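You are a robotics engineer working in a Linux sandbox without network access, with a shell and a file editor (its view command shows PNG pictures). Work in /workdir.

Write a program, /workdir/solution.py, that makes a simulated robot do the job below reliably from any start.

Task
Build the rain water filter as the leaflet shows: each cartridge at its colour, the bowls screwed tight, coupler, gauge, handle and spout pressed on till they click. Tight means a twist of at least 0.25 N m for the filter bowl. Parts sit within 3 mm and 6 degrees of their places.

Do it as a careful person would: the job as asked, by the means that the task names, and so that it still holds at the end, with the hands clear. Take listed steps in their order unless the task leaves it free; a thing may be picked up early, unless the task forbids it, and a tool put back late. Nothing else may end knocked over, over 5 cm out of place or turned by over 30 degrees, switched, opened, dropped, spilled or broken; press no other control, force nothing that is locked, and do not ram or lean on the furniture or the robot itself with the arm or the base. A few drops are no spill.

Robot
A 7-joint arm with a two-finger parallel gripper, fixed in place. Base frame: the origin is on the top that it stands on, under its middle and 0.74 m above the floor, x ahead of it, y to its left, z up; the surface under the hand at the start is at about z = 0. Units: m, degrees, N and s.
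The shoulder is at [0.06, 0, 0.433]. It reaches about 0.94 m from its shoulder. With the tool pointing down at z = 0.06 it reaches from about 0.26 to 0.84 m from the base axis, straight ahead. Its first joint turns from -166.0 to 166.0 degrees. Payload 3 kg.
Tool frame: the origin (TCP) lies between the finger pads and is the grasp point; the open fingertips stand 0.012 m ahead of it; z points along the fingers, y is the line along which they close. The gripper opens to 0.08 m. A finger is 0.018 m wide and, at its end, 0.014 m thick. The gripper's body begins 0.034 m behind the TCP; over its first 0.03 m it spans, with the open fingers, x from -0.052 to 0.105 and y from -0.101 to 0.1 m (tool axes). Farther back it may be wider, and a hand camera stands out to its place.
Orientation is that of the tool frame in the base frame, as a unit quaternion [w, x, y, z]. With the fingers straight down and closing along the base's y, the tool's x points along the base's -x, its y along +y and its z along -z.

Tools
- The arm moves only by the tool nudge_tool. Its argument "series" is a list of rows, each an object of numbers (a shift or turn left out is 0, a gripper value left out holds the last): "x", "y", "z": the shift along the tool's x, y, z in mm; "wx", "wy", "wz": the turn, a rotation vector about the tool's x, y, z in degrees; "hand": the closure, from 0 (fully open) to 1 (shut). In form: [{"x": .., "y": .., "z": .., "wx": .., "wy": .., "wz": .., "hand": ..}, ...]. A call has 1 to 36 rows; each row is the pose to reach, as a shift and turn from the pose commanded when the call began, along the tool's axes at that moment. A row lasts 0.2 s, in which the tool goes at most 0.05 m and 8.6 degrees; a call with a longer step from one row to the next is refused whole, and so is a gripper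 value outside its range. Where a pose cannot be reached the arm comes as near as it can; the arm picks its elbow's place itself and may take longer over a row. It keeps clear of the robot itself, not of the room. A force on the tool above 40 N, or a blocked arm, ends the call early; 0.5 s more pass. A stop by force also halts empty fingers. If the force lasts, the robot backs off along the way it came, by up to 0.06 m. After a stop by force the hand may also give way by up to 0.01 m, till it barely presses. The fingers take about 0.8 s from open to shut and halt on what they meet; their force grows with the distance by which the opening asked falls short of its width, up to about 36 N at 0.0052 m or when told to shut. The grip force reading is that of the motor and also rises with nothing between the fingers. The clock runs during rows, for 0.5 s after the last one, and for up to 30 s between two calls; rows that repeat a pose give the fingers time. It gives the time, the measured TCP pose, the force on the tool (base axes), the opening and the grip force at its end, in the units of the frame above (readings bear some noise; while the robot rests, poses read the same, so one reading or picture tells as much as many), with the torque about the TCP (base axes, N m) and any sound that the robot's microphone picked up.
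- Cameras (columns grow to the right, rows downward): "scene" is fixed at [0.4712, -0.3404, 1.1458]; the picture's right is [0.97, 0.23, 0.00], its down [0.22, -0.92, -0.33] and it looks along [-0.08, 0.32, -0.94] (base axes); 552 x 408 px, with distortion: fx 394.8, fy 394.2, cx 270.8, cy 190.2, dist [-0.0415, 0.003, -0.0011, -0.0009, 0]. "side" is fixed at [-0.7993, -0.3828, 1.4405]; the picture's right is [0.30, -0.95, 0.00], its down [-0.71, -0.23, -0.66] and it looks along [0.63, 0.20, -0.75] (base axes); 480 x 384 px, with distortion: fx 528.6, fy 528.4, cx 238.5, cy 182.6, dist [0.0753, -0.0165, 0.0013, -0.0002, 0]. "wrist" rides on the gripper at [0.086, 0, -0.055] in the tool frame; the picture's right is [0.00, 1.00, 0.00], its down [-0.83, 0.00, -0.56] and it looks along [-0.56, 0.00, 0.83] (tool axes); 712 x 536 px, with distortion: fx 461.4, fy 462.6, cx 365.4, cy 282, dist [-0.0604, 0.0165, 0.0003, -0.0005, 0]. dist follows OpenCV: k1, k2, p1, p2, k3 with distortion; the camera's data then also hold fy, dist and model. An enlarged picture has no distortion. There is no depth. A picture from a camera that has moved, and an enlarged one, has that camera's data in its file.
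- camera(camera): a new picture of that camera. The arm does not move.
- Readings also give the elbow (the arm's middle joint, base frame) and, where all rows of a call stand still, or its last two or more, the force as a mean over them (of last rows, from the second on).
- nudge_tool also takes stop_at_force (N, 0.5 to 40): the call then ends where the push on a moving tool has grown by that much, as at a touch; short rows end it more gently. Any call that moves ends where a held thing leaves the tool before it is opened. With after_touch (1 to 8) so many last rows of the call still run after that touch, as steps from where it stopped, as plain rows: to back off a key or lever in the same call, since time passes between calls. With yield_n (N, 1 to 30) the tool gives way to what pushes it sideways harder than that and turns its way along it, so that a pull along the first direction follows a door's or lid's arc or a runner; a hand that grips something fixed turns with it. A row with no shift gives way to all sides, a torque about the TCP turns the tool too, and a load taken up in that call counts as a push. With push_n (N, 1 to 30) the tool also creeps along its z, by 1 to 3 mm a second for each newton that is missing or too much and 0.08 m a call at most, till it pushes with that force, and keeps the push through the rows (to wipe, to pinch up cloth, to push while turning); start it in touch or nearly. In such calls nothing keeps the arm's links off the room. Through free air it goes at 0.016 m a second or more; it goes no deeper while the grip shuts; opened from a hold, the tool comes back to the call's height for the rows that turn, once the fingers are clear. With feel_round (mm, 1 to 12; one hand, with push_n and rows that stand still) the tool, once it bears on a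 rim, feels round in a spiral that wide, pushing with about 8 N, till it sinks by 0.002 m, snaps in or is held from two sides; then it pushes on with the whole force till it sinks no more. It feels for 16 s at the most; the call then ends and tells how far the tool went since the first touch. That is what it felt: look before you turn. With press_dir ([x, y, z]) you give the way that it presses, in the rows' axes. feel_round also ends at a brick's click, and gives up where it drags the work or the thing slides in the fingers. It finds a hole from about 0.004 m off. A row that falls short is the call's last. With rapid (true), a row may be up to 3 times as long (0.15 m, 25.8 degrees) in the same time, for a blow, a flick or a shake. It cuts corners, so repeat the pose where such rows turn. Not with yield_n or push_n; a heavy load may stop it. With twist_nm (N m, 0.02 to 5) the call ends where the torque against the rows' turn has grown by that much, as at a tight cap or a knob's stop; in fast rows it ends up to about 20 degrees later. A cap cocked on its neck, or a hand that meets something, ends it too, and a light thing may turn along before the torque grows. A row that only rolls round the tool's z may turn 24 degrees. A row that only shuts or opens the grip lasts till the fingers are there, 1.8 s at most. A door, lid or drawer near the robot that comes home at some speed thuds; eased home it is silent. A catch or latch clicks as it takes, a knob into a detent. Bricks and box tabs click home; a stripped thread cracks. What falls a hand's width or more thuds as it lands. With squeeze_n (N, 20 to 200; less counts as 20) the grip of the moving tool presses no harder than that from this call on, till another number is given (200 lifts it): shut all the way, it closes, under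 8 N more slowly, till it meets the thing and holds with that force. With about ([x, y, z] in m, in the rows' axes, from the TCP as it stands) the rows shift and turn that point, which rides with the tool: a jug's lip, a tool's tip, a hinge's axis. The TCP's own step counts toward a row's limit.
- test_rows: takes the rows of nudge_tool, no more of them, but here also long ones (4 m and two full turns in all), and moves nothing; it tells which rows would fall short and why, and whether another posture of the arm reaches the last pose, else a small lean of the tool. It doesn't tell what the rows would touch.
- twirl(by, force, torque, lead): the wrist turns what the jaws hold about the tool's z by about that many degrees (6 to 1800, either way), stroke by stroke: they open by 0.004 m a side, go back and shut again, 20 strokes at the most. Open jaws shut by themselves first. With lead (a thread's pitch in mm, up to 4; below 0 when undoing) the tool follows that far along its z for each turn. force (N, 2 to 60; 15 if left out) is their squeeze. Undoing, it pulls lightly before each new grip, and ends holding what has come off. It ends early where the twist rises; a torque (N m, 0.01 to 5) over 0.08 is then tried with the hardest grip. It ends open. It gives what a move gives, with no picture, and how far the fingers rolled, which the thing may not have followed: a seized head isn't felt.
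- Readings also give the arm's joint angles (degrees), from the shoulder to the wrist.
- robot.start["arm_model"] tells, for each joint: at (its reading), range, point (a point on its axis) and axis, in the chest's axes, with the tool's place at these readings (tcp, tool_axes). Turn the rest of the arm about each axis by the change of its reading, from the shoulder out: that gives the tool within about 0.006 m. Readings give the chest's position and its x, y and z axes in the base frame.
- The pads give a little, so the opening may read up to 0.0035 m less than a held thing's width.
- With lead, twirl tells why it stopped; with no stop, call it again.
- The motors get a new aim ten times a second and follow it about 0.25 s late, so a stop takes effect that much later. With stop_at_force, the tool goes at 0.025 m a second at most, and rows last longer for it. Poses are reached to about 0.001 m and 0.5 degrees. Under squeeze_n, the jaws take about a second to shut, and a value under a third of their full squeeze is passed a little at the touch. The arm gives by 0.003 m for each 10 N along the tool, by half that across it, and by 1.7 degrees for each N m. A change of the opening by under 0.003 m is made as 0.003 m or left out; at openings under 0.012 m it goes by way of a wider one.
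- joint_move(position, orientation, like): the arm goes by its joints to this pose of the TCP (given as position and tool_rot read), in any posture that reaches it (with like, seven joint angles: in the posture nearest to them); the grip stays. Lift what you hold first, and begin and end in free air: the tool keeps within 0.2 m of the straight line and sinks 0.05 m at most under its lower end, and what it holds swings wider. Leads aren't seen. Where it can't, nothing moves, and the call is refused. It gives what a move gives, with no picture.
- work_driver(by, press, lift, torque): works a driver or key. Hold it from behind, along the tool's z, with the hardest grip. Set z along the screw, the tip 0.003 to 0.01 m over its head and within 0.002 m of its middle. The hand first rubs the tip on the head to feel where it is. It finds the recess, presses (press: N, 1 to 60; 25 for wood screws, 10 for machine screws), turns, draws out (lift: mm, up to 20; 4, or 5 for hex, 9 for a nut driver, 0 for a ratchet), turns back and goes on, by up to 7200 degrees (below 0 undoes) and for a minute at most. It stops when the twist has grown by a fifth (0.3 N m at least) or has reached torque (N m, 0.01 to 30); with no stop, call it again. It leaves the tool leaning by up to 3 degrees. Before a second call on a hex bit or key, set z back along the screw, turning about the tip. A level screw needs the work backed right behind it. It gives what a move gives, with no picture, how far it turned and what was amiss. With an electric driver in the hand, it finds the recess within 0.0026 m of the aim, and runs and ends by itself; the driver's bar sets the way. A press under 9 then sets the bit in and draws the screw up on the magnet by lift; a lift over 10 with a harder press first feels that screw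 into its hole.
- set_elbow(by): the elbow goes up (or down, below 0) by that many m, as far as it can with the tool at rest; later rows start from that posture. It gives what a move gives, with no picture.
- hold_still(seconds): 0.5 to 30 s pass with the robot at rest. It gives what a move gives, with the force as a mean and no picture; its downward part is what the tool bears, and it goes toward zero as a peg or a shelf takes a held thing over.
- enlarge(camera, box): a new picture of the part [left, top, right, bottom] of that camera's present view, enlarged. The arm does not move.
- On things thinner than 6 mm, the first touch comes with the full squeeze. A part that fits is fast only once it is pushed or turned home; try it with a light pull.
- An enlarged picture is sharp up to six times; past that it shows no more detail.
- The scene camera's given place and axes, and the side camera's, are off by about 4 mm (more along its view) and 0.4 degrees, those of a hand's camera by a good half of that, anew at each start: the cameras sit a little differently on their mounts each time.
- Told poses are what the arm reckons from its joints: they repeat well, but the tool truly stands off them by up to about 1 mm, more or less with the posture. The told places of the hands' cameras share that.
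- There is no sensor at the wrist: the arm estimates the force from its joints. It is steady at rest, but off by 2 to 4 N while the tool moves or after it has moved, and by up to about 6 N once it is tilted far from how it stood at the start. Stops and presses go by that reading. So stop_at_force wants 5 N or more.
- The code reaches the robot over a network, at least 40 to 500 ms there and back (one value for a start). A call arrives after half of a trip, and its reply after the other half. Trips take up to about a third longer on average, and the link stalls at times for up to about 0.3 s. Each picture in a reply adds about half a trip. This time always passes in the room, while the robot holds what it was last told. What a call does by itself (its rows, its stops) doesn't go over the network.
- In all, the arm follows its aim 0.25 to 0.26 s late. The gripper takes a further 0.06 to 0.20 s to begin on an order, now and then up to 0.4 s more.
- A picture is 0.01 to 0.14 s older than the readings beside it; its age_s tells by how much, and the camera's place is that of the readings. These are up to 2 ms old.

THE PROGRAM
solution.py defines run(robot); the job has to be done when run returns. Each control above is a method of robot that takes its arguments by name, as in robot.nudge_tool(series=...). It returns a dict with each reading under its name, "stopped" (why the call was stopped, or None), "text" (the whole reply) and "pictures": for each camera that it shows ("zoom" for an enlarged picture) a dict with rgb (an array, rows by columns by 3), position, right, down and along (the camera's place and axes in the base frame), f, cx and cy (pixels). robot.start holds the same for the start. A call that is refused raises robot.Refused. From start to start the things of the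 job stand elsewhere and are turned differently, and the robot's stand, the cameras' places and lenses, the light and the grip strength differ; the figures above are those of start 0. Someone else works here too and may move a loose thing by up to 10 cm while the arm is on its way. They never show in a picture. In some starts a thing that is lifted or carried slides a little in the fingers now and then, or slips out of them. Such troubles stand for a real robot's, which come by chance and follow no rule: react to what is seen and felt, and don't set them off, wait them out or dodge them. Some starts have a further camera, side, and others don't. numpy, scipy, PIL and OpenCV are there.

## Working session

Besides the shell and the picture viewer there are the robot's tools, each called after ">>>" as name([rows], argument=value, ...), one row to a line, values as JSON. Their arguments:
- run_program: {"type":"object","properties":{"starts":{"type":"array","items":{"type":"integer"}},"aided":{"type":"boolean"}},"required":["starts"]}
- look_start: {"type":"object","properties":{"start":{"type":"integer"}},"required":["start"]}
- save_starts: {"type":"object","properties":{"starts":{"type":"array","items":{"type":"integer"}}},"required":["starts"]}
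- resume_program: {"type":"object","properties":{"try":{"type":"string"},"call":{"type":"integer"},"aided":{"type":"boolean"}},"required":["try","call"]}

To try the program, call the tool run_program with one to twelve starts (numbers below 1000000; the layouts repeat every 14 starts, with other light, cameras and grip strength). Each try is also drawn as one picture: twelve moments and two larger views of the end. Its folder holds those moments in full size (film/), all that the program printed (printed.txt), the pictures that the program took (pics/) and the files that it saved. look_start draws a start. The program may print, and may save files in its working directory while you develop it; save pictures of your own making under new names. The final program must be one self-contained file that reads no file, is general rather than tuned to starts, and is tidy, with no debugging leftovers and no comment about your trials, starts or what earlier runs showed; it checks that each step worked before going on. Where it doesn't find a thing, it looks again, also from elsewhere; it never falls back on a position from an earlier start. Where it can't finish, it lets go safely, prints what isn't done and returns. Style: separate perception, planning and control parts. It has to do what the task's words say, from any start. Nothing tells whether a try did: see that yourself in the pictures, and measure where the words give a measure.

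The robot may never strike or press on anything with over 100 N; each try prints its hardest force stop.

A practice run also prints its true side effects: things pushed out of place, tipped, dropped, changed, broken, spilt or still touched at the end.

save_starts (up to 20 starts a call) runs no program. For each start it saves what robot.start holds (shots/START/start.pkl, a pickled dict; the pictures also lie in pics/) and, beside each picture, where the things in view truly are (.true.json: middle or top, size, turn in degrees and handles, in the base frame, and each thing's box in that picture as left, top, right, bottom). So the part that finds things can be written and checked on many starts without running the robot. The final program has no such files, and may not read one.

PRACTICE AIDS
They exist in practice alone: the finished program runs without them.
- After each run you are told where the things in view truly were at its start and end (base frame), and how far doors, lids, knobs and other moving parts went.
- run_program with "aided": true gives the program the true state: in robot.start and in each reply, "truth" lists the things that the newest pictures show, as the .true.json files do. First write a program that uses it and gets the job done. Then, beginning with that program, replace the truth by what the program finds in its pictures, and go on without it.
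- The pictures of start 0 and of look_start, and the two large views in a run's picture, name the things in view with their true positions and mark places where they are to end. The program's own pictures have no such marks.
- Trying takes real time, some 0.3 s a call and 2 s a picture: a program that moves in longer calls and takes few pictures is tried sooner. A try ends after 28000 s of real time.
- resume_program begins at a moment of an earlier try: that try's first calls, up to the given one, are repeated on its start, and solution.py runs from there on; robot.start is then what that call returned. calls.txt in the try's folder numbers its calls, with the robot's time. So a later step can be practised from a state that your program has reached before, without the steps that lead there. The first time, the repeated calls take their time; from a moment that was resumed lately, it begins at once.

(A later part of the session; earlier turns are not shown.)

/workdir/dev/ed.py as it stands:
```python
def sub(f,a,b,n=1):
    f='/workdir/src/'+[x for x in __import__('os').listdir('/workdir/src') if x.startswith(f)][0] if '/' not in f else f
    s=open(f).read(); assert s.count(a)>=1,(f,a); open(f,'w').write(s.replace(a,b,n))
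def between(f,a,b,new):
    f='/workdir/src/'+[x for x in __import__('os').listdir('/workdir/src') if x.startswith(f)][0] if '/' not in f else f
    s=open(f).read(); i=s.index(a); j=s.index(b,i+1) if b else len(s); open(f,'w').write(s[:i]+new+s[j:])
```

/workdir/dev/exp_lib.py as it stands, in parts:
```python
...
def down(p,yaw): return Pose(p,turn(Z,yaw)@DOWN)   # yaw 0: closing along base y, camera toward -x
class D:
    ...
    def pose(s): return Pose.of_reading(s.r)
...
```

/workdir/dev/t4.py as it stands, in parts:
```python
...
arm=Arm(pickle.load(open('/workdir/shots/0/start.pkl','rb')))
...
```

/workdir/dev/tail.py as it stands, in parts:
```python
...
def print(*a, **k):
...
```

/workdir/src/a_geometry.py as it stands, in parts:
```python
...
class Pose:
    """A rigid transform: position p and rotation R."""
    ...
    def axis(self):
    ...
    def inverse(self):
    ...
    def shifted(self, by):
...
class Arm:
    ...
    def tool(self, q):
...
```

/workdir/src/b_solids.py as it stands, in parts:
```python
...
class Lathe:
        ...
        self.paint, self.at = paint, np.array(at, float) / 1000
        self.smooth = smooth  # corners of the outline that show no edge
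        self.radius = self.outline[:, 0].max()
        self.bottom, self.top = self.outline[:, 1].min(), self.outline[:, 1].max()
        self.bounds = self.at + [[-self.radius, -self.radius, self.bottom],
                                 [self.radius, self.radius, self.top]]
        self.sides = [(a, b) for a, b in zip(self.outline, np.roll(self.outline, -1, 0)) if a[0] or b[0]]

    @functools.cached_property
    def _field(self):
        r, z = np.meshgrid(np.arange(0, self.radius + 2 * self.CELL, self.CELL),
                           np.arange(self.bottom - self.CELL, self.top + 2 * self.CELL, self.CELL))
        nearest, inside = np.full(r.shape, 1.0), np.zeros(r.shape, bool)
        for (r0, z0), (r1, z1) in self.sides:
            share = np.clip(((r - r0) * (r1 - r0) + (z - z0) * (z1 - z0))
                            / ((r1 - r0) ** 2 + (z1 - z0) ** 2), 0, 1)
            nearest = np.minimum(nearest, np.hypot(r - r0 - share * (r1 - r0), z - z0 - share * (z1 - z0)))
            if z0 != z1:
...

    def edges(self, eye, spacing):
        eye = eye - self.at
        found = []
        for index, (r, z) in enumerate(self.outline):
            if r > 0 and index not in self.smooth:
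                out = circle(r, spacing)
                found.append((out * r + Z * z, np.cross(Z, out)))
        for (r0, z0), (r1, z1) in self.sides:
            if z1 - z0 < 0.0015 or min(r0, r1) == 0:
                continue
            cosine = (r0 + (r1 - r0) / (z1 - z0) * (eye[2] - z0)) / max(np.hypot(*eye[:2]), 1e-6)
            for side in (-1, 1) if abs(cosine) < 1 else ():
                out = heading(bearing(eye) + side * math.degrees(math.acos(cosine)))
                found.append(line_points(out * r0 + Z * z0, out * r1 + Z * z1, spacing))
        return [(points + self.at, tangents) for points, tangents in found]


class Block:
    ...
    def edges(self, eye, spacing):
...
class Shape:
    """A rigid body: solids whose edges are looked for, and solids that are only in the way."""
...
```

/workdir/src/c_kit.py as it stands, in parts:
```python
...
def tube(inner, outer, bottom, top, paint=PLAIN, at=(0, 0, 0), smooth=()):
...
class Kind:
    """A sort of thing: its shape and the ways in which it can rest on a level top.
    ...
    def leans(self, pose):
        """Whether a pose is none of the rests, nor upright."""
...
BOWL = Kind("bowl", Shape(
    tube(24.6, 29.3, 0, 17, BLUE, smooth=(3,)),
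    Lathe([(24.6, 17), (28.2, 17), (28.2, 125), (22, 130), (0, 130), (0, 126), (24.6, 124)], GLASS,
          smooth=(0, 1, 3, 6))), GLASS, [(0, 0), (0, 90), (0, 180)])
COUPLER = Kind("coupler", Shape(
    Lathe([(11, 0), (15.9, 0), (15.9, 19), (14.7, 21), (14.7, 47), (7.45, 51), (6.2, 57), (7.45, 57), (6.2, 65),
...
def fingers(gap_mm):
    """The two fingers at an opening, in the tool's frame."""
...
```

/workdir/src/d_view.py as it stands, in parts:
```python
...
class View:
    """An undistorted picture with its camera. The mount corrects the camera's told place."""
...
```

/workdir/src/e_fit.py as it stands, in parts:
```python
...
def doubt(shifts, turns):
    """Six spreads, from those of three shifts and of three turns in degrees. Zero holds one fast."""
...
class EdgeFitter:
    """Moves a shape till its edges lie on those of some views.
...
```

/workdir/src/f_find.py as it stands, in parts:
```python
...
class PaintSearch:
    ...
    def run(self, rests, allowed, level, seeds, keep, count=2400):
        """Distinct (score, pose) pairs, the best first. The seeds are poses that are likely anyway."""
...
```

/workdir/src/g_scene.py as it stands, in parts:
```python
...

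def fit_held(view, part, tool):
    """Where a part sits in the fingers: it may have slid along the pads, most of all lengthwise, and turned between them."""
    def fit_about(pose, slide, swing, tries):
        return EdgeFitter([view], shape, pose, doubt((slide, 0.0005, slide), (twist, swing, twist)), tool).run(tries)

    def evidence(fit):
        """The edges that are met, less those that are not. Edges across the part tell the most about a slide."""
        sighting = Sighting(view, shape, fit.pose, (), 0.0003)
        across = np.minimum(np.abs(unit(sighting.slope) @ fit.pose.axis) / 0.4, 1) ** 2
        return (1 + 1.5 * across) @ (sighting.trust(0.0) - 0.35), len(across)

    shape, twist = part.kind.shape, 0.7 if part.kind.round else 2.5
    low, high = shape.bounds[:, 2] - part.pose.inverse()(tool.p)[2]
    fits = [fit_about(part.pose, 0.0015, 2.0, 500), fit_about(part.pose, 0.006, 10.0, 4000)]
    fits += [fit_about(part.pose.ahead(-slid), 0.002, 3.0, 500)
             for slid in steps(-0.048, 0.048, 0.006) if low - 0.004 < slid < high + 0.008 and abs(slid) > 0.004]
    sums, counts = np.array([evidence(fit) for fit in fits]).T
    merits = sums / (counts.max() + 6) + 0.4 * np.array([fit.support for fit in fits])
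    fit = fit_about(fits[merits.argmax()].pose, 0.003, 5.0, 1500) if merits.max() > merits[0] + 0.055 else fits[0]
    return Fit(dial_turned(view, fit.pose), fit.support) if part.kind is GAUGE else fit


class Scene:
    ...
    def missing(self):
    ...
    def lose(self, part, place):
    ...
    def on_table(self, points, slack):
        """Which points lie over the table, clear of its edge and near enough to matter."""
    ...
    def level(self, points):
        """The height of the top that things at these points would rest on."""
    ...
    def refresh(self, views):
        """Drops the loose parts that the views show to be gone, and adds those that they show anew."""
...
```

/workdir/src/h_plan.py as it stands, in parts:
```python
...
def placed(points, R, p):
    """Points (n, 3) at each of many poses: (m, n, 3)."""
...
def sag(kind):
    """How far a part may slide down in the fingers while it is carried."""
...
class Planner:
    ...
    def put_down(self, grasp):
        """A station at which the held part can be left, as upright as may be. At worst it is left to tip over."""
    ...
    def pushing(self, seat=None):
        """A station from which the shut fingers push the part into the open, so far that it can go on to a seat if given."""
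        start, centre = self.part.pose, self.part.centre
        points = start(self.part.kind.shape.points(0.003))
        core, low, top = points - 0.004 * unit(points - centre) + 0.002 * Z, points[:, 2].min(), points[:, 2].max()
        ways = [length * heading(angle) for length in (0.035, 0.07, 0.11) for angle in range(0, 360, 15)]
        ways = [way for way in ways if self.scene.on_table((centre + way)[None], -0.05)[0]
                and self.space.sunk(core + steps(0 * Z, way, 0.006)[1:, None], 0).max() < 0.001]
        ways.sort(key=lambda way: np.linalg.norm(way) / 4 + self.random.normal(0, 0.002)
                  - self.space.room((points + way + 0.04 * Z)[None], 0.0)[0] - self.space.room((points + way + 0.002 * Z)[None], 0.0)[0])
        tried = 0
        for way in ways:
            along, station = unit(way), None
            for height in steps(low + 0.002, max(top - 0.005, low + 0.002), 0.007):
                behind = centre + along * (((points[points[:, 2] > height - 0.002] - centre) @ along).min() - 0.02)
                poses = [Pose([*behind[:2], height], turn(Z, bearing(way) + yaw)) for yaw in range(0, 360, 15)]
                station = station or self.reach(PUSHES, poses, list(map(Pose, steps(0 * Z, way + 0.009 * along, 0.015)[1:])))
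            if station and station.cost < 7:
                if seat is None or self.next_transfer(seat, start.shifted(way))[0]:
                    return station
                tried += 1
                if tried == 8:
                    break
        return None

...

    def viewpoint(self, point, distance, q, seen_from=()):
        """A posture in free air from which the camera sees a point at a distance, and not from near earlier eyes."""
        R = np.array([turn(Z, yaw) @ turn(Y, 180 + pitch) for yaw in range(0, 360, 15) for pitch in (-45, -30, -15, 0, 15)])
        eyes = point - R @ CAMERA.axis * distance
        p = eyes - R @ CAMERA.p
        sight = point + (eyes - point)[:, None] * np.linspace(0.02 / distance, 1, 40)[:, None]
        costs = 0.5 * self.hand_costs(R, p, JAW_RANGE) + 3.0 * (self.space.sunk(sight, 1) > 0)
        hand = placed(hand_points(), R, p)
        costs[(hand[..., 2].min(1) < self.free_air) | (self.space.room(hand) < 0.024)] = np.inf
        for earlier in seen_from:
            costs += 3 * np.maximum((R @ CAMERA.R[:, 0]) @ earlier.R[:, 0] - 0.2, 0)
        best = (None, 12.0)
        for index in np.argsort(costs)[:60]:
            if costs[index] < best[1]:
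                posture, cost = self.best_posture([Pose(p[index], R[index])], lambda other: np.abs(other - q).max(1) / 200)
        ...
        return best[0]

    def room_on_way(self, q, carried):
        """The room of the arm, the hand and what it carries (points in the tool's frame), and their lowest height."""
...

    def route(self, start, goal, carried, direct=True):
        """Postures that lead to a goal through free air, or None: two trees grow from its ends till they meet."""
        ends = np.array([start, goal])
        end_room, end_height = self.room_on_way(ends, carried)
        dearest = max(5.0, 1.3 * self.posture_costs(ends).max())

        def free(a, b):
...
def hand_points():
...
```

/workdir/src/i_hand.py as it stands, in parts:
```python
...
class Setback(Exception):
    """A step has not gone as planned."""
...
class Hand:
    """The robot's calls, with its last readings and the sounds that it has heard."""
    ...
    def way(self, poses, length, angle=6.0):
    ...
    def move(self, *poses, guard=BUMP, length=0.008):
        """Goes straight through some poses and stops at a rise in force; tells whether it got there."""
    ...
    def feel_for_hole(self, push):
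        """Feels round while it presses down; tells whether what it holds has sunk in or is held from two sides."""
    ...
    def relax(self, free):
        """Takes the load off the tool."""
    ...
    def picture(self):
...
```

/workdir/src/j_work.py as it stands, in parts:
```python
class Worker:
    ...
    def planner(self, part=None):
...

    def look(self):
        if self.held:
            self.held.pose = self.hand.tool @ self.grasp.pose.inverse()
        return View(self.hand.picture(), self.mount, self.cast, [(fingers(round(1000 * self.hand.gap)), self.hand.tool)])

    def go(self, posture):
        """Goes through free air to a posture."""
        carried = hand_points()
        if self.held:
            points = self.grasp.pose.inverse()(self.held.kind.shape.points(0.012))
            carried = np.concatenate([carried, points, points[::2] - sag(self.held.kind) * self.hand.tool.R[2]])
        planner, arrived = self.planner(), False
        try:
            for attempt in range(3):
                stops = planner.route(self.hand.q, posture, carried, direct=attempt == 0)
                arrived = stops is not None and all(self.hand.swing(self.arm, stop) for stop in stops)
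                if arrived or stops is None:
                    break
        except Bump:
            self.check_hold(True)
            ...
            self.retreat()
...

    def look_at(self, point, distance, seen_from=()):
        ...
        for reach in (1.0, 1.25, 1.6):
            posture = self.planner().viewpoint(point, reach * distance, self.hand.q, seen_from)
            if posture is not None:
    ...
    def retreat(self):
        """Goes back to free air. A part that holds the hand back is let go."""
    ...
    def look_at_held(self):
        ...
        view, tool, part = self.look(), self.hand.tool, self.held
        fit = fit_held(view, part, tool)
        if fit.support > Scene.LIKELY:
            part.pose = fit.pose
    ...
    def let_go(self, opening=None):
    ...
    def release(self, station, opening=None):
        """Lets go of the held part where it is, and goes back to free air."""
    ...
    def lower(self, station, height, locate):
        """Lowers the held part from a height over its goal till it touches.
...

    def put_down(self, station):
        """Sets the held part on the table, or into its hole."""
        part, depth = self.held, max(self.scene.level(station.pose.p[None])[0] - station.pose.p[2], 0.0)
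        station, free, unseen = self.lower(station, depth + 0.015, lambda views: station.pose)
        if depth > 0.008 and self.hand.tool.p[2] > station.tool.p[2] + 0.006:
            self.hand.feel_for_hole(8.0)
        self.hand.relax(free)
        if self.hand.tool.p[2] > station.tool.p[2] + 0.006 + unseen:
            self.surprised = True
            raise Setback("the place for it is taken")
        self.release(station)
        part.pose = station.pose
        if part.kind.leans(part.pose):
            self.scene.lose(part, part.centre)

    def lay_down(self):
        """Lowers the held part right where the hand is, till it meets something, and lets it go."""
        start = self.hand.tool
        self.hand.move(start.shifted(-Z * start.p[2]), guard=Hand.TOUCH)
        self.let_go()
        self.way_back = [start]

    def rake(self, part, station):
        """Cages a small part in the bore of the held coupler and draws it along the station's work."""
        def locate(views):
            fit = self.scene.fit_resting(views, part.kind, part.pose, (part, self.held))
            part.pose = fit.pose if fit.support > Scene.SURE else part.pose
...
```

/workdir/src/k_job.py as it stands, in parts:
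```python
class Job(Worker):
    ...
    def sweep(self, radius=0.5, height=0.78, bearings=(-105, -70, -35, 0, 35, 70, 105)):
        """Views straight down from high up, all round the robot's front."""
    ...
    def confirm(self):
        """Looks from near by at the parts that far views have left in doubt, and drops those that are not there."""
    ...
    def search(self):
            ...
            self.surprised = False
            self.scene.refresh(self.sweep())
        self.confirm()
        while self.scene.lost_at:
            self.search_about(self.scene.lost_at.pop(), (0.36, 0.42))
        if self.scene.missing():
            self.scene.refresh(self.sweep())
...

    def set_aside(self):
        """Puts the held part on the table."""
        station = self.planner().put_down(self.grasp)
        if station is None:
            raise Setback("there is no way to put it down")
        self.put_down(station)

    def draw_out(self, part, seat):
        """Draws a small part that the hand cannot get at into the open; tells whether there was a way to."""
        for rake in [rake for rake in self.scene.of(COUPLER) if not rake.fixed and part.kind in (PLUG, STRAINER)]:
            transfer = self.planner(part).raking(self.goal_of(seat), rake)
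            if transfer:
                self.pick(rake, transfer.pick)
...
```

View /tmp/m.png

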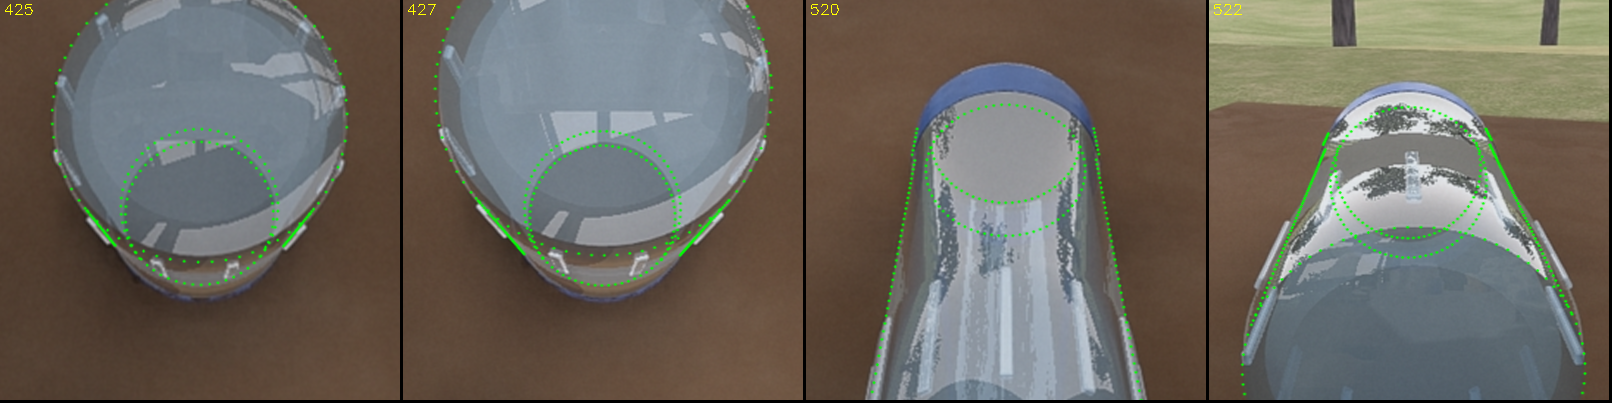

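```bash
cd /workdir && grep -h -E "left the tool|slipped" runs/03[4-8]*/log.txt | cut -c1-170 | sed -e 's/the commanded pose is//; s/ STOP stopped in//' | head -60; sed -n 1,70p src/f_find.py
```

```text
 161  492 nudge_tool row 6: the held thing left the tool;   None F [1.3, 1.4, 1.5] p [0.338, 0.2339, 0.1071]
 162  493 >> seal 1: it has slipped out of the fingers
 634 1303 joint_move STOP the held thing left the tool;  now the measured o thud F [-0.5, 0.9, 2.3] p [0.2972, 0.5476, 0.2344]
 634 1303 >> bowl 1: the arm stopped on its way: the held thing left the tool;  now the measured one
 303  752 joint_move STOP the held thing left the tool;  now the measured o thud F [-0.7, 1.3, 0.1] p [0.5391, 0.408, 0.344]
 303  752 >> cartridge 2: the arm stopped on its way: the held thing left the tool;  now the measured one
 693 1370 joint_move STOP the held thing left the tool;  now the measured o None F [-0.7, -1.5, -1.5] p [0.4891, 0.1606, 0.1805]
 693 1370 >> bowl 1: the arm stopped on its way: the held thing left the tool;  now the measured one
 238  530 joint_move STOP the held thing left the tool;  now the measured o thud F [0.2, 0.4, -0.2] p [0.5866, 0.0836, 0.2556]
 239  531 >> seal 1: it has slipped out of the fingers
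 222  505 joint_move STOP the held thing left the tool;  now the measured o thud F [1.6, 1.3, 0.4] p [0.4778, 0.3333, 0.3259]
 223  506 >> seal 1: it has slipped out of the fingers
  68  242 joint_move STOP the held thing left the tool;  now the measured o None F [2.6, 1.6, 1.2] p [0.6161, -0.2735, 0.2784]
  69  242 >> seal 3: it has slipped out of the fingers
 210  461 nudge_tool row 5: the held thing left the tool;   None F [-0.7, 1.7, -1.4] p [0.5101, -0.2616, 0.083]
 211  463 >> seal 1: it has slipped out of the fingers
1002 2214 nudge_tool row 4: the held thing left the tool;   None F [1.4, 1.1, 0.0] p [0.2317, -0.2447, 0.0892]
1003 2217 >> coupler: it has slipped out of the fingers
 403  778 joint_move STOP the held thing left the tool;  now the measured o thud F [0.8, 0.4, -0.4] p [0.4505, -0.3696, 0.219]
 404  778 >> plug 1: it has slipped out of the fingers
 217  427 joint_move STOP the held thing left the tool;  now the measured o thud F [-0.9, -1.8, 1.5] p [0.6285, -0.1432, 0.2459]
 218  427 >> seal 1: it has slipped out of the fingers
 444  778 nudge_tool row 10: the held thing left the tool;  thud F [-1.3, 1.3, 1.9] p [0.3637, -0.3457, 0.1559]
 445  778 >> plug 1: it has slipped out of the fingers
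 567 1145 nudge_tool row 5: the held thing left the tool;   None F [2.3, -0.5, 0.9] p [0.7634, 0.406, 0.1106]
 568 1147 >> bowl 2: it has slipped out of the fingers
 297  573 nudge_tool row 6: the held thing left the tool;   None F [0.4, 0.0, 0.9] p [0.2578, 0.421, 0.1598]
 298  573 >> cartridge 1: it has slipped out of the fingers
def colour_cast(views):
    """The light's tint: the one under which the most pixels are plain and the most are table."""
    tints = np.concatenate([view.tints()[::3, ::3].reshape(-1, 2) for view in views])
    cell, low = np.array([0.01, 0.003]), np.array([-1.0, -0.3])
    counts = ndimage.gaussian_filter(np.histogram2d(*((tints - low) / cell).T, np.arange(201) - 0.5)[0], 1.5)
    casts = np.mgrid[-25:35, -25:25].reshape(2, -1).T * cell
    plain, table = (ndimage.map_coordinates(counts, ((casts + View.TINTS[paint] - low) / cell).T, order=1)
                    for paint in (PLAIN, TABLE))
    return casts[(plain * table).argmax()]


class Cover:
    """What the known things take up of a view: how high they stand, and in which paints."""

    def __init__(self, view, things, table=None):
        self.view = view
        self.top = np.full(view.rgb.shape[:2], -1.0, np.float32)
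        self.paints = np.zeros((len(View.TINTS),) + self.top.shape, np.uint8)
        if table is not None:
            on_table = np.zeros(self.top.shape, np.uint8)
            self._fill(on_table, table, 1, 0)
            self.paints[:, on_table == 0] = 1
        hulls = [(paint, thing.pose(points)) for thing in things for paint, points in thing.kind.shape.hulls]
        for paint, points in sorted(hulls, key=lambda hull: hull[1][:, 2].max()):
            self._fill(self.top, points, points[:, 2].max(), 0.001)
            for alike in {PLAIN: (PLAIN, GLASS), GLASS: (PLAIN, GLASS, BLUE), BLUE: (PLAIN, GLASS, BLUE),
                          GREEN: (PLAIN, GREEN)}.get(paint, (paint,)):
                self._fill(self.paints[alike], points, 1, 0.003)
        for shape, pose in view.hand:
            for _, points in shape.hulls:
                self._fill(self.top, pose(points), 9.0, 0.003)

    def _fill(self, image, points, value, skin):
        points = points[(points - self.view.pose.p) @ self.view.pose.axis > 0.02]
        if len(points) > 2:
            hull = cv2.convexHull(np.round(self.view.project(points)).astype(np.int32))
            cv2.fillConvexPoly(image, hull, float(value))
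            cv2.polylines(image, [hull], True, float(value), 1 + int(2 * skin / self.view.pixel_size(points.mean(0))))

    def evidence(self, pixels, heights, paints):
        """How well points at some pixels and heights show their paints, and whether the view can tell."""
        row, column, inside = self.view.cells(pixels)
        telling = inside & (heights > self.top[row, column] - 0.004) & (self.paints[paints, row, column] == 0)
        return self.view.paints[paints, row, column] / np.float32(255), telling


class Plan:
    """The paints that some views show on a level plane: from -0.5 to 0.5, and 0 where none can tell."""

    CELL, CORNER, CELLS = 0.004, np.array([-0.5, -1.15]), (576, 450)

    def __init__(self, covers, height):
        rows, columns = np.indices(self.CELLS)
        points = np.dstack([np.dstack([columns, rows]) * self.CELL + self.CORNER, np.full(self.CELLS, height)])
        paints = np.arange(len(View.TINTS))[:, None, None]
        total, count, least = np.float32(0), np.float32(0), np.float32(0.5)
        for cover in covers:
            shown, telling = cover.evidence(cover.view.project(points), height, paints)
            total, count = total + (shown - 0.5) * telling, count + telling
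            least = np.where(telling, np.minimum(least, shown - 0.5), least)
        self.paints = np.where(count > 0, (total / np.maximum(count, 1) + least) / 2, 0).astype(np.float32)

    def table_corners(self):
        """The rectangle of the table's size that has the robot's base well inside and holds the most bare table."""
        bare = cv2.resize(self.paints[TABLE], None, fx=0.5, fy=0.5, interpolation=cv2.INTER_AREA)
        cell, best = 2 * self.CELL, (-np.inf, None)
        middles = np.dstack([*np.indices(bare.shape)[::-1] * cell + self.CORNER[:, None, None], 0 * bare])
        half = int(np.linalg.norm(TABLE_TOP[0]) / cell) + 1
        for R in (turn(Z, yaw) for yaw in np.arange(0, 180, 1.5)):
            outline = np.int32((TABLE_TOP @ R.T)[:, :2] / cell + half + 0.5)
```

```bash
cd /workdir && cat > /tmp/e.py <<'E'
exec(open('dev/ed.py').read())
between('b','    @functools.cached_property\n    def see_through','    def edges(self, eye, spacing):\n        return joined','')
sub('c','''COUPLER = Kind(''','''BOWL_END_ON = Shape(  # the two rings that show from beyond its closed end: its mouth and its shoulder
    tube(24.6, 24.7, 0, 0.1, smooth=(1, 2, 3)), tube(28.1, 28.2, 124.9, 125, smooth=(0, 1, 3)))
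COUPLER = Kind(''')
sub('g','''def fit_held(view, part, tool):
''','''def fit_held_bowl(view, pose, tool):
    """Where a bowl sits in the fingers. What shows through its glass misleads, so a great shift needs strong proof."""
    eye = pose.inverse()(view.pose.p)
    shape = BOWL_END_ON if np.hypot(*eye[:2]) < 0.04 and eye[2] > 0.14 else BOWL.shape
    fits = {EdgeFitter([view], shape, pose, doubt((slide, 0.0005, slide), (0.7, swing, 0.7)), tool).run(2000): handicap
            for slide, swing, handicap in ((0.0015, 2, 0.0), (0.003, 5, 0.02), (0.008, 15, 0.15))}
    return max(fits, key=lambda fit: fit.support - fits[fit])


def fit_held(view, part, tool):
''')
sub('g','''    shape, twist = part.kind.shape, 0.7 if''','''    if part.kind is BOWL:
        return fit_held_bowl(view, part.pose, tool)
    shape, twist = part.kind.shape, 0.7 if''')
# held part hides things, and counts for viewpoints
between('j','    def look(self):','        planner, arrived =','''    def look(self):
        """A view from where the hand is, in which the fingers and what they hold hide what is behind them."""
        view = View(self.hand.picture(), self.mount, self.cast, [(fingers(round(1000 * self.hand.gap)), self.hand.tool)])
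        if self.held:
            self.held.pose = self.hand.tool @ self.grasp.pose.inverse()
            view.hand.append(self.held.body)
        return view

    def carried(self):
        """Points of the hand and of what it holds, in the tool's frame; and of that part, should it slide down."""
        if not self.held:
            return hand_points(), np.zeros((0, 3))
        points = self.grasp.pose.inverse()(self.held.kind.shape.points(0.012))
        return np.concatenate([hand_points(), points]), points[::2] - sag(self.held.kind) * self.hand.tool.R[2]

    def go(self, posture):
        """Goes through free air to a posture."""
        carried, slid = self.carried()
''')
sub('j','''                stops = planner.route(self.hand.q, posture, carried, direct=attempt == 0)
''','''                stops = planner.route(self.hand.q, posture, carried, slid, direct=attempt == 0)
''')
sub('j','''viewpoint(point, reach * distance, self.hand.q, seen_from)''','''viewpoint(point, reach * distance, self.hand.q, np.concatenate(self.carried()), seen_from)''')
sub('j','''        fit = fit_held(view, part, tool)
''','''        view.hand.pop()
        fit = fit_held(view, part, tool)
''')
sub('h','''    def viewpoint(self, point, distance, q, seen_from=()):''','''    def viewpoint(self, point, distance, q, carried, seen_from=()):''')
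sub('h','''        hand = placed(hand_points(), R, p)
''','''        hand = placed(carried, R, p)
''')
sub('h','''    def route(self, start, goal, carried, direct=True):
        """Postures that lead to a goal through free air, or None: two trees grow from its ends till they meet."""
        ends = np.array([start, goal])
        end_room, end_height = self.room_on_way(ends, carried)
''','''    def route(self, start, goal, carried, slid, direct=True):
        """Postures that lead to a goal through free air, or None: two trees grow from its ends till they meet.

        What is carried must have room at the goal; where it would be if it slid has room on the way.
        """
        if self.room_on_way(goal[None], carried)[0][0] <= 0:
            return None
        ends, carried = np.array([start, goal]), np.concatenate([carried, slid])
        end_room, end_height = self.room_on_way(ends, carried)
''')
sub('h','''        ways = [way for way in ways if self.scene.on_table((centre + way)[None], -0.05)[0]
''','''        farthest = max(np.linalg.norm(centre - self.arm.shoulder) - 0.01, 0.8)
        ways = [way for way in ways if self.scene.on_table((centre + way)[None], -0.05)[0]
                and np.linalg.norm(centre + way - self.arm.shoulder) < farthest
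''')
between('j','    def put_down(self, station):','    def rake(','''    def put_down(self, station):
        """Sets the held part on the table, or into its hole. One that touches early has to be looked for afterwards."""
        part, depth = self.held, max(self.scene.level(station.pose.p[None])[0] - station.pose.p[2], 0.0)
        station, free, unseen = self.lower(station, depth + 0.015, lambda views: station.pose)
        if depth > 0.008 and self.hand.tool.p[2] > station.tool.p[2] + 0.006:
            self.hand.feel_for_hole(8.0)
        self.hand.relax(free)
        early = self.hand.tool.p[2] - station.tool.p[2]
        if early > 0.006 + (depth < 0.008) * sag(part.kind):
            self.surprised = True
            raise Setback("the place for it is taken")
        self.release(station)
        part.pose = station.pose
        if part.kind.leans(part.pose) or early > 0.006 + unseen:
            self.scene.lose(part, part.centre)

    def lay_down(self):
        """Lowers the held part right where the hand is, till it meets something, and lets it go."""
        part, start = self.held, self.hand.tool
        self.way_back = [start]
        self.hand.move(start.shifted(-Z * start.p[2]), guard=Hand.TOUCH)
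        self.let_go()
        self.scene.lose(part, part.centre * (1, 1, 0))
        self.retreat()

''')
between('k','    def set_aside(self):','    def draw_out(','''    def set_aside(self):
        """Puts the held part on the table; after many setbacks with it, by touch alone."""
        station = self.planner().put_down(self.grasp)
        if station is None:
            raise Setback("there is no way to put it down")
        if self.strikes > 3:
            self.go(station.posture)
            self.lay_down()
        else:
            self.put_down(station)

''')
sub('k','''            self.scene.refresh(self.sweep())
        self.confirm()
        while self.scene.lost_at:''','''            self.scene.refresh(self.sweep())
        if self.held and self.scene.missing():
            self.set_aside()
        self.confirm()
        while self.scene.lost_at:''')
E
python /tmp/e.py; grep -n "viewpoint\|\.route(" dev/*.py | cut -c1-140; cat dev/t4.py | head -50
```

```text
dev/t4.py:8:    r=P.route(q,st.posture,pts); s+=('' if r and len(r)<3 else '{%s}'%(r and len(r)))+('{%.0fs}'%(time.time()-t) if time.time()-
exec(open('/workdir/dev/lib.py').read())
arm=Arm(pickle.load(open('/workdir/shots/0/start.pkl','rb')))
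tl=lambda st:angle_between(st.tool.axis,-Z)
def go(P,st,held=None):
    global q,s
    t=time.time(); pts=hand_points()
    if held: pts=np.concatenate([pts,st.grasp.pose.inverse()(held.kind.shape.points(.012))])
    r=P.route(q,st.posture,pts); s+=('' if r and len(r)<3 else '{%s}'%(r and len(r)))+('{%.0fs}'%(time.time()-t) if time.time()-t>3 else '')
    if not r: pickle.dump((q,st.posture,pts,[(t.kind.name,t.pose.p,t.pose.R) for t in S.things if t is not held],S.table),open('/tmp/nr%d_%d.pkl'%(i,len(s)),'wb'))
    q=st.posture
for i in map(int,sys.argv[1:]):
    S=true_scene(i); s=''; T0=time.time(); q=np.array([36.5,-6.5,3.1,137.3,.5,49.2,39.3]); seats=seats_of(S.manifold.pose)
    for part in S.of(PLUG):
        P=Planner(arm,S,part)
        if Planner(arm,S.with_things([Thing(k,p,True) for k,p in seats[3:6]]),part).next_transfer(seats[7][1])[1]>5.5:
            tr=P.out_of_the_way(part.centre,6.0)
            if tr: s+=' move(%d,%d)%.1f'%(*part.pose.p[:2]*1000,tr.cost); part.pose=tr.place.pose; continue
            t=time.time(); r=P.raking(seats[6][1],S.of(COUPLER)[0]); s+=' rake(%d,%d)'%tuple(part.pose.p[:2]*1000)
            if r:
                tr=r; d=(tr.place.tool.p-tr.place.work[len(tr.place.work)//2].p)*[1,1,0]; go(Planner(arm,S),tr.pick); go(Planner(arm,S,S.of(COUPLER)[0]),tr.place,S.of(COUPLER)[0]); s+='w%.0f'%(1000*tr.pick.grasp.width); s+='%.1f(%.0f)>%s[%.0fs]'%(tr.cost,tl(tr.place),(d[:2]*1000).round(),time.time()-t); part.pose=part.pose.shifted(d)
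            else: s+='FAIL'
    for k,seat in seats:
        part=[t for t in S.of(k) if not t.fixed]; part=min(part,key=lambda t:np.linalg.norm(t.centre-seat.p)) if k is not CARTRIDGE else [t for t in part if t.name.startswith(['mesh','sed','carb'][3-len(part)])][0]
        s+=' '+k.name[:3]; seat=swivelled(k,seat) if k is SPOUT else seat; goal=seat.shifted(Z*.018) if k is SEAL else seat
        for step in range(3):
            t=time.time(); P=Planner(arm,S,part); tr,c=P.next_transfer(goal)
            if tr is None: s+=':FAIL(%d,%d)'%tuple(part.pose.p[:2]*1000); break
            s+=':%.1f'%tr.cost+('(%.0f>%.0f)'%(tl(tr.pick),tl(tr.place)) if tl(tr.pick)+tl(tr.place)>5 else '')+('[%.0fs]'%(time.time()-t) if time.time()-t>4 else '')
            go(Planner(arm,S),tr.pick); go(P,tr.place,part); part.pose=tr.place.pose
            if np.linalg.norm(part.pose.p-goal.p)<1e-6: break
        part.pose=seat; part.fixed=True
        if k is SEAL: st=Planner(arm,S,part).reach(SEAL_PRESSES,SEAL.alike(seat)); s+='+%.1f(%.0f)'%(st.cost,tl(st)) if st else '+FAIL'
        if k is BOWL: st=Planner(arm,S,part).screwing(seat); s+='+%.1f(%.0f)/%d'%(st.cost,tl(st),15*len(st.work)) if st else '+FAIL'
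    print(i,s,'%.0fs'%(time.time()-T0),flush=True)
```

```bash
cd /workdir && cat > /tmp/e.py <<'E'
exec(open('dev/ed.py').read())
sub('h','''    def route(self, start, goal, carried, slid, direct=True):
        """Postures that lead to a goal through free air, or None: two trees grow from its ends till they meet.

        What is carried must have room at the goal; where it would be if it slid has room on the way.
        """
        if self.room_on_way(goal[None], carried)[0][0] <= 0:
            return None
        ends, carried = np.array([start, goal]), np.concatenate([carried, slid])
''','''    def route(self, start, goal, carried, direct=True):
        """Postures that lead to a goal through free air, or None: two trees grow from its ends till they meet."""
        ends = np.array([start, goal])
''')
between('j','    def carried(self):','        try:\n            for attempt in range(3):','''    def carried(self):
        """Points of the hand and of what it holds, in the tool's frame; also of that part should it slide down."""
        if not self.held:
            return hand_points()
        points = self.grasp.pose.inverse()(self.held.kind.shape.points(0.012))
        return np.concatenate([hand_points(), points, points[::2] - sag(self.held.kind) * self.hand.tool.R[2]])

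    def go(self, posture):
        """Goes through free air to a posture."""
        planner, arrived = self.planner(), False
''')
sub('j','posture, carried, slid, direct','posture, self.carried(), direct')
sub('j','np.concatenate(self.carried())','self.carried()')
E
python /tmp/e.py; cat > /tmp/a.py <<'E'
exec(open('dev/lib.py').read())
H=pickle.load(open('/tmp/heldbowl.pkl','rb'))
def V(h):
    z=dict(h['pic']); z['rgb']=cv2.imdecode(np.frombuffer(z['rgb'],np.uint8),-1)
    tool=Pose(*h['tool']); return View(z,Pose(*h['mount']),h['cast'],[(fingers(round(1000*h['gap'])),tool)]),tool,Pose(*h['pose'])
prev=None
def desc(P,tool):
    g=P.inverse()@tool; a=P.axis@tool.R; return np.degrees(np.arctan2(-a[0],-a[2])),g.p[2]*1000,tool.inverse()(P.p)[1]*1000
for h in H:
    v,tool,P=V(h); new=not(prev and prev['run']==h['run'] and (h['n']-prev['n']<19 or h['n'] in (946,1198,1200,1543,1545)))
    if new: G=P.inverse()@tool; print('\n',h['run'][-2:],h['n'],'%.0f %.0f:'%desc(P,tool)[:2],end='')
    prev=h; P=tool@G.inverse()
    f=fit_held_bowl(v,P,tool); print('  [%.2f %.1f %.1f %.1f]'%(f.support,*desc(f.pose,tool)),end='')
    if f.support>.38: G=f.pose.inverse()@tool
E
python /tmp/a.py
```

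```text
 42 470 -30 116:  [0.49 -31.3 117.9 -0.7]  [0.47 -30.3 117.9 -0.5]
 42 559 60 114:  [0.54 58.5 113.6 -1.2]  [0.57 58.0 115.3 -1.3]
 42 626 -60 115:  [0.44 -56.7 118.5 -0.3]  [0.49 -61.2 117.7 -0.6]  [0.55 -61.1 117.6 -0.4]
 45 619 -45 115:  [0.43 -45.1 115.3 -1.4]  [0.56 -47.6 116.1 -0.3]  [0.57 -49.4 116.0 -2.1]  [0.54 -48.5 115.9 -1.7]  [0.44 -49.4 116.3 -4.6]
 45 759 60 114:  [0.62 59.7 115.2 0.1]  [0.73 59.4 115.0 -0.1]
 45 875 -75 113:  [0.61 -74.0 115.0 0.6]  [0.60 -70.3 114.9 -0.3]
 48 582 -60 114:  [0.52 -59.3 116.1 0.5]  [0.64 -60.6 115.7 0.8]  [0.59 -58.4 116.1 0.8]
 48 660 -60 114:  [0.51 -57.7 115.5 1.7]  [0.62 -59.3 115.4 -0.6]
 48 727 105 12:  [0.57 105.1 11.4 0.4]  [0.54 105.5 10.9 0.1]
 48 749 75 113:  [0.63 72.8 113.4 0.2]  [0.62 72.8 114.9 0.2]  [0.62 73.1 116.4 0.2]  [0.63 68.2 119.2 1.1]
 59 521 -60 114:  [0.48 -58.5 113.5 0.5]  [0.60 -59.5 113.3 0.4]  [0.59 -59.2 114.2 0.2]
 59 661 60 114:  [0.62 58.2 115.2 0.1]  [0.73 57.5 114.9 -0.3]
 59 791 -75 113:  [0.64 -74.3 114.6 1.2]  [0.59 -75.3 114.7 1.0]
 60 435 -30 117:  [0.59 -29.1 117.0 -0.3]  [0.55 -29.0 117.3 -0.3]
 60 531 -60 114:  [0.54 -54.8 115.7 1.6]  [0.53 -55.5 116.1 1.6]  [0.52 -55.9 115.6 0.8]  [0.54 -56.3 115.7 0.7]  [0.55 -56.1 115.6 0.7]  [0.54 -56.1 115.9 1.4]
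 60 648 0 114:  [0.66 0.4 112.7 0.1]  [0.66 0.4 112.5 1.1]
 63 430 45 113:  [0.70 44.0 112.3 -0.3]  [0.65 44.2 112.2 0.0]  [0.66 44.1 112.2 -0.1]
 63 570 45 112:  [0.66 44.9 113.8 0.1]  [0.68 44.8 114.8 0.0]
 63 665 60 114:  [0.63 59.0 113.8 -0.9]  [0.71 59.7 112.8 -1.1]
 65 450 60 114:  [0.66 59.8 115.1 1.2]  [0.54 60.2 115.0 1.7]
 65 586 45 113:  [0.61 45.7 114.7 1.0]  [0.67 46.2 113.5 0.9]  [0.67 46.2 113.7 0.7]
 65 721 45 112:  [0.58 44.8 113.9 0.7]  [0.67 45.0 113.4 0.8]
 68 449 75 112:  [0.67 75.7 111.7 0.3]  [0.64 75.2 111.0 0.5]  [0.66 73.5 110.9 0.4]  [0.68 77.2 112.0 0.4]  [0.59 76.6 112.9 -0.4]  [0.71 76.8 114.1 0.8]  [0.64 82.3 117.2 0.9]  [0.53 81.3 117.8 0.1]  [0.75 97.2 118.0 1.6]  [0.80 97.6 118.0 0.6]
 68 1601 -60 113:  [0.48 -57.9 117.0 -0.1]  [0.54 -58.5 116.8 -0.3]
 68 1678 90 111:  [0.60 89.4 112.6 -0.5]  [0.65 89.5 113.9 -0.2]  [0.62 89.0 112.7 -0.4]
 68 1752 45 113:  [0.51 45.0 114.4 -0.7]  [0.59 45.1 114.4 -1.2]
 69 547 -60 114:  [0.48 -59.5 116.2 2.0]  [0.63 -59.5 115.9 3.4]
 69 696 90 111:  [0.66 88.1 112.0 -1.6]  [0.67 87.7 111.9 -0.7]
 69 792 -75 113:  [0.68 -75.2 115.4 0.6]  [0.62 -71.4 115.6 3.0]  [0.61 -69.9 115.4 4.7]  [0.61 -70.4 115.3 2.7]  [0.55 -67.6 115.4 2.6]
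```

```bash
cd /workdir && sed -i 's/(0.7, swing, 0.7)), tool).run(2000)/(0.4, swing, 0.4)), tool).run(2000)/' src/g_scene.py && python dev/build.py dev && python -m pyflakes solution.py 2>/dev/null | head; du -sh runs; df -h /workdir | tail -1
```

```text
4.9G	runs
/dev/vda        252G  6.6G   75G   9% /
```

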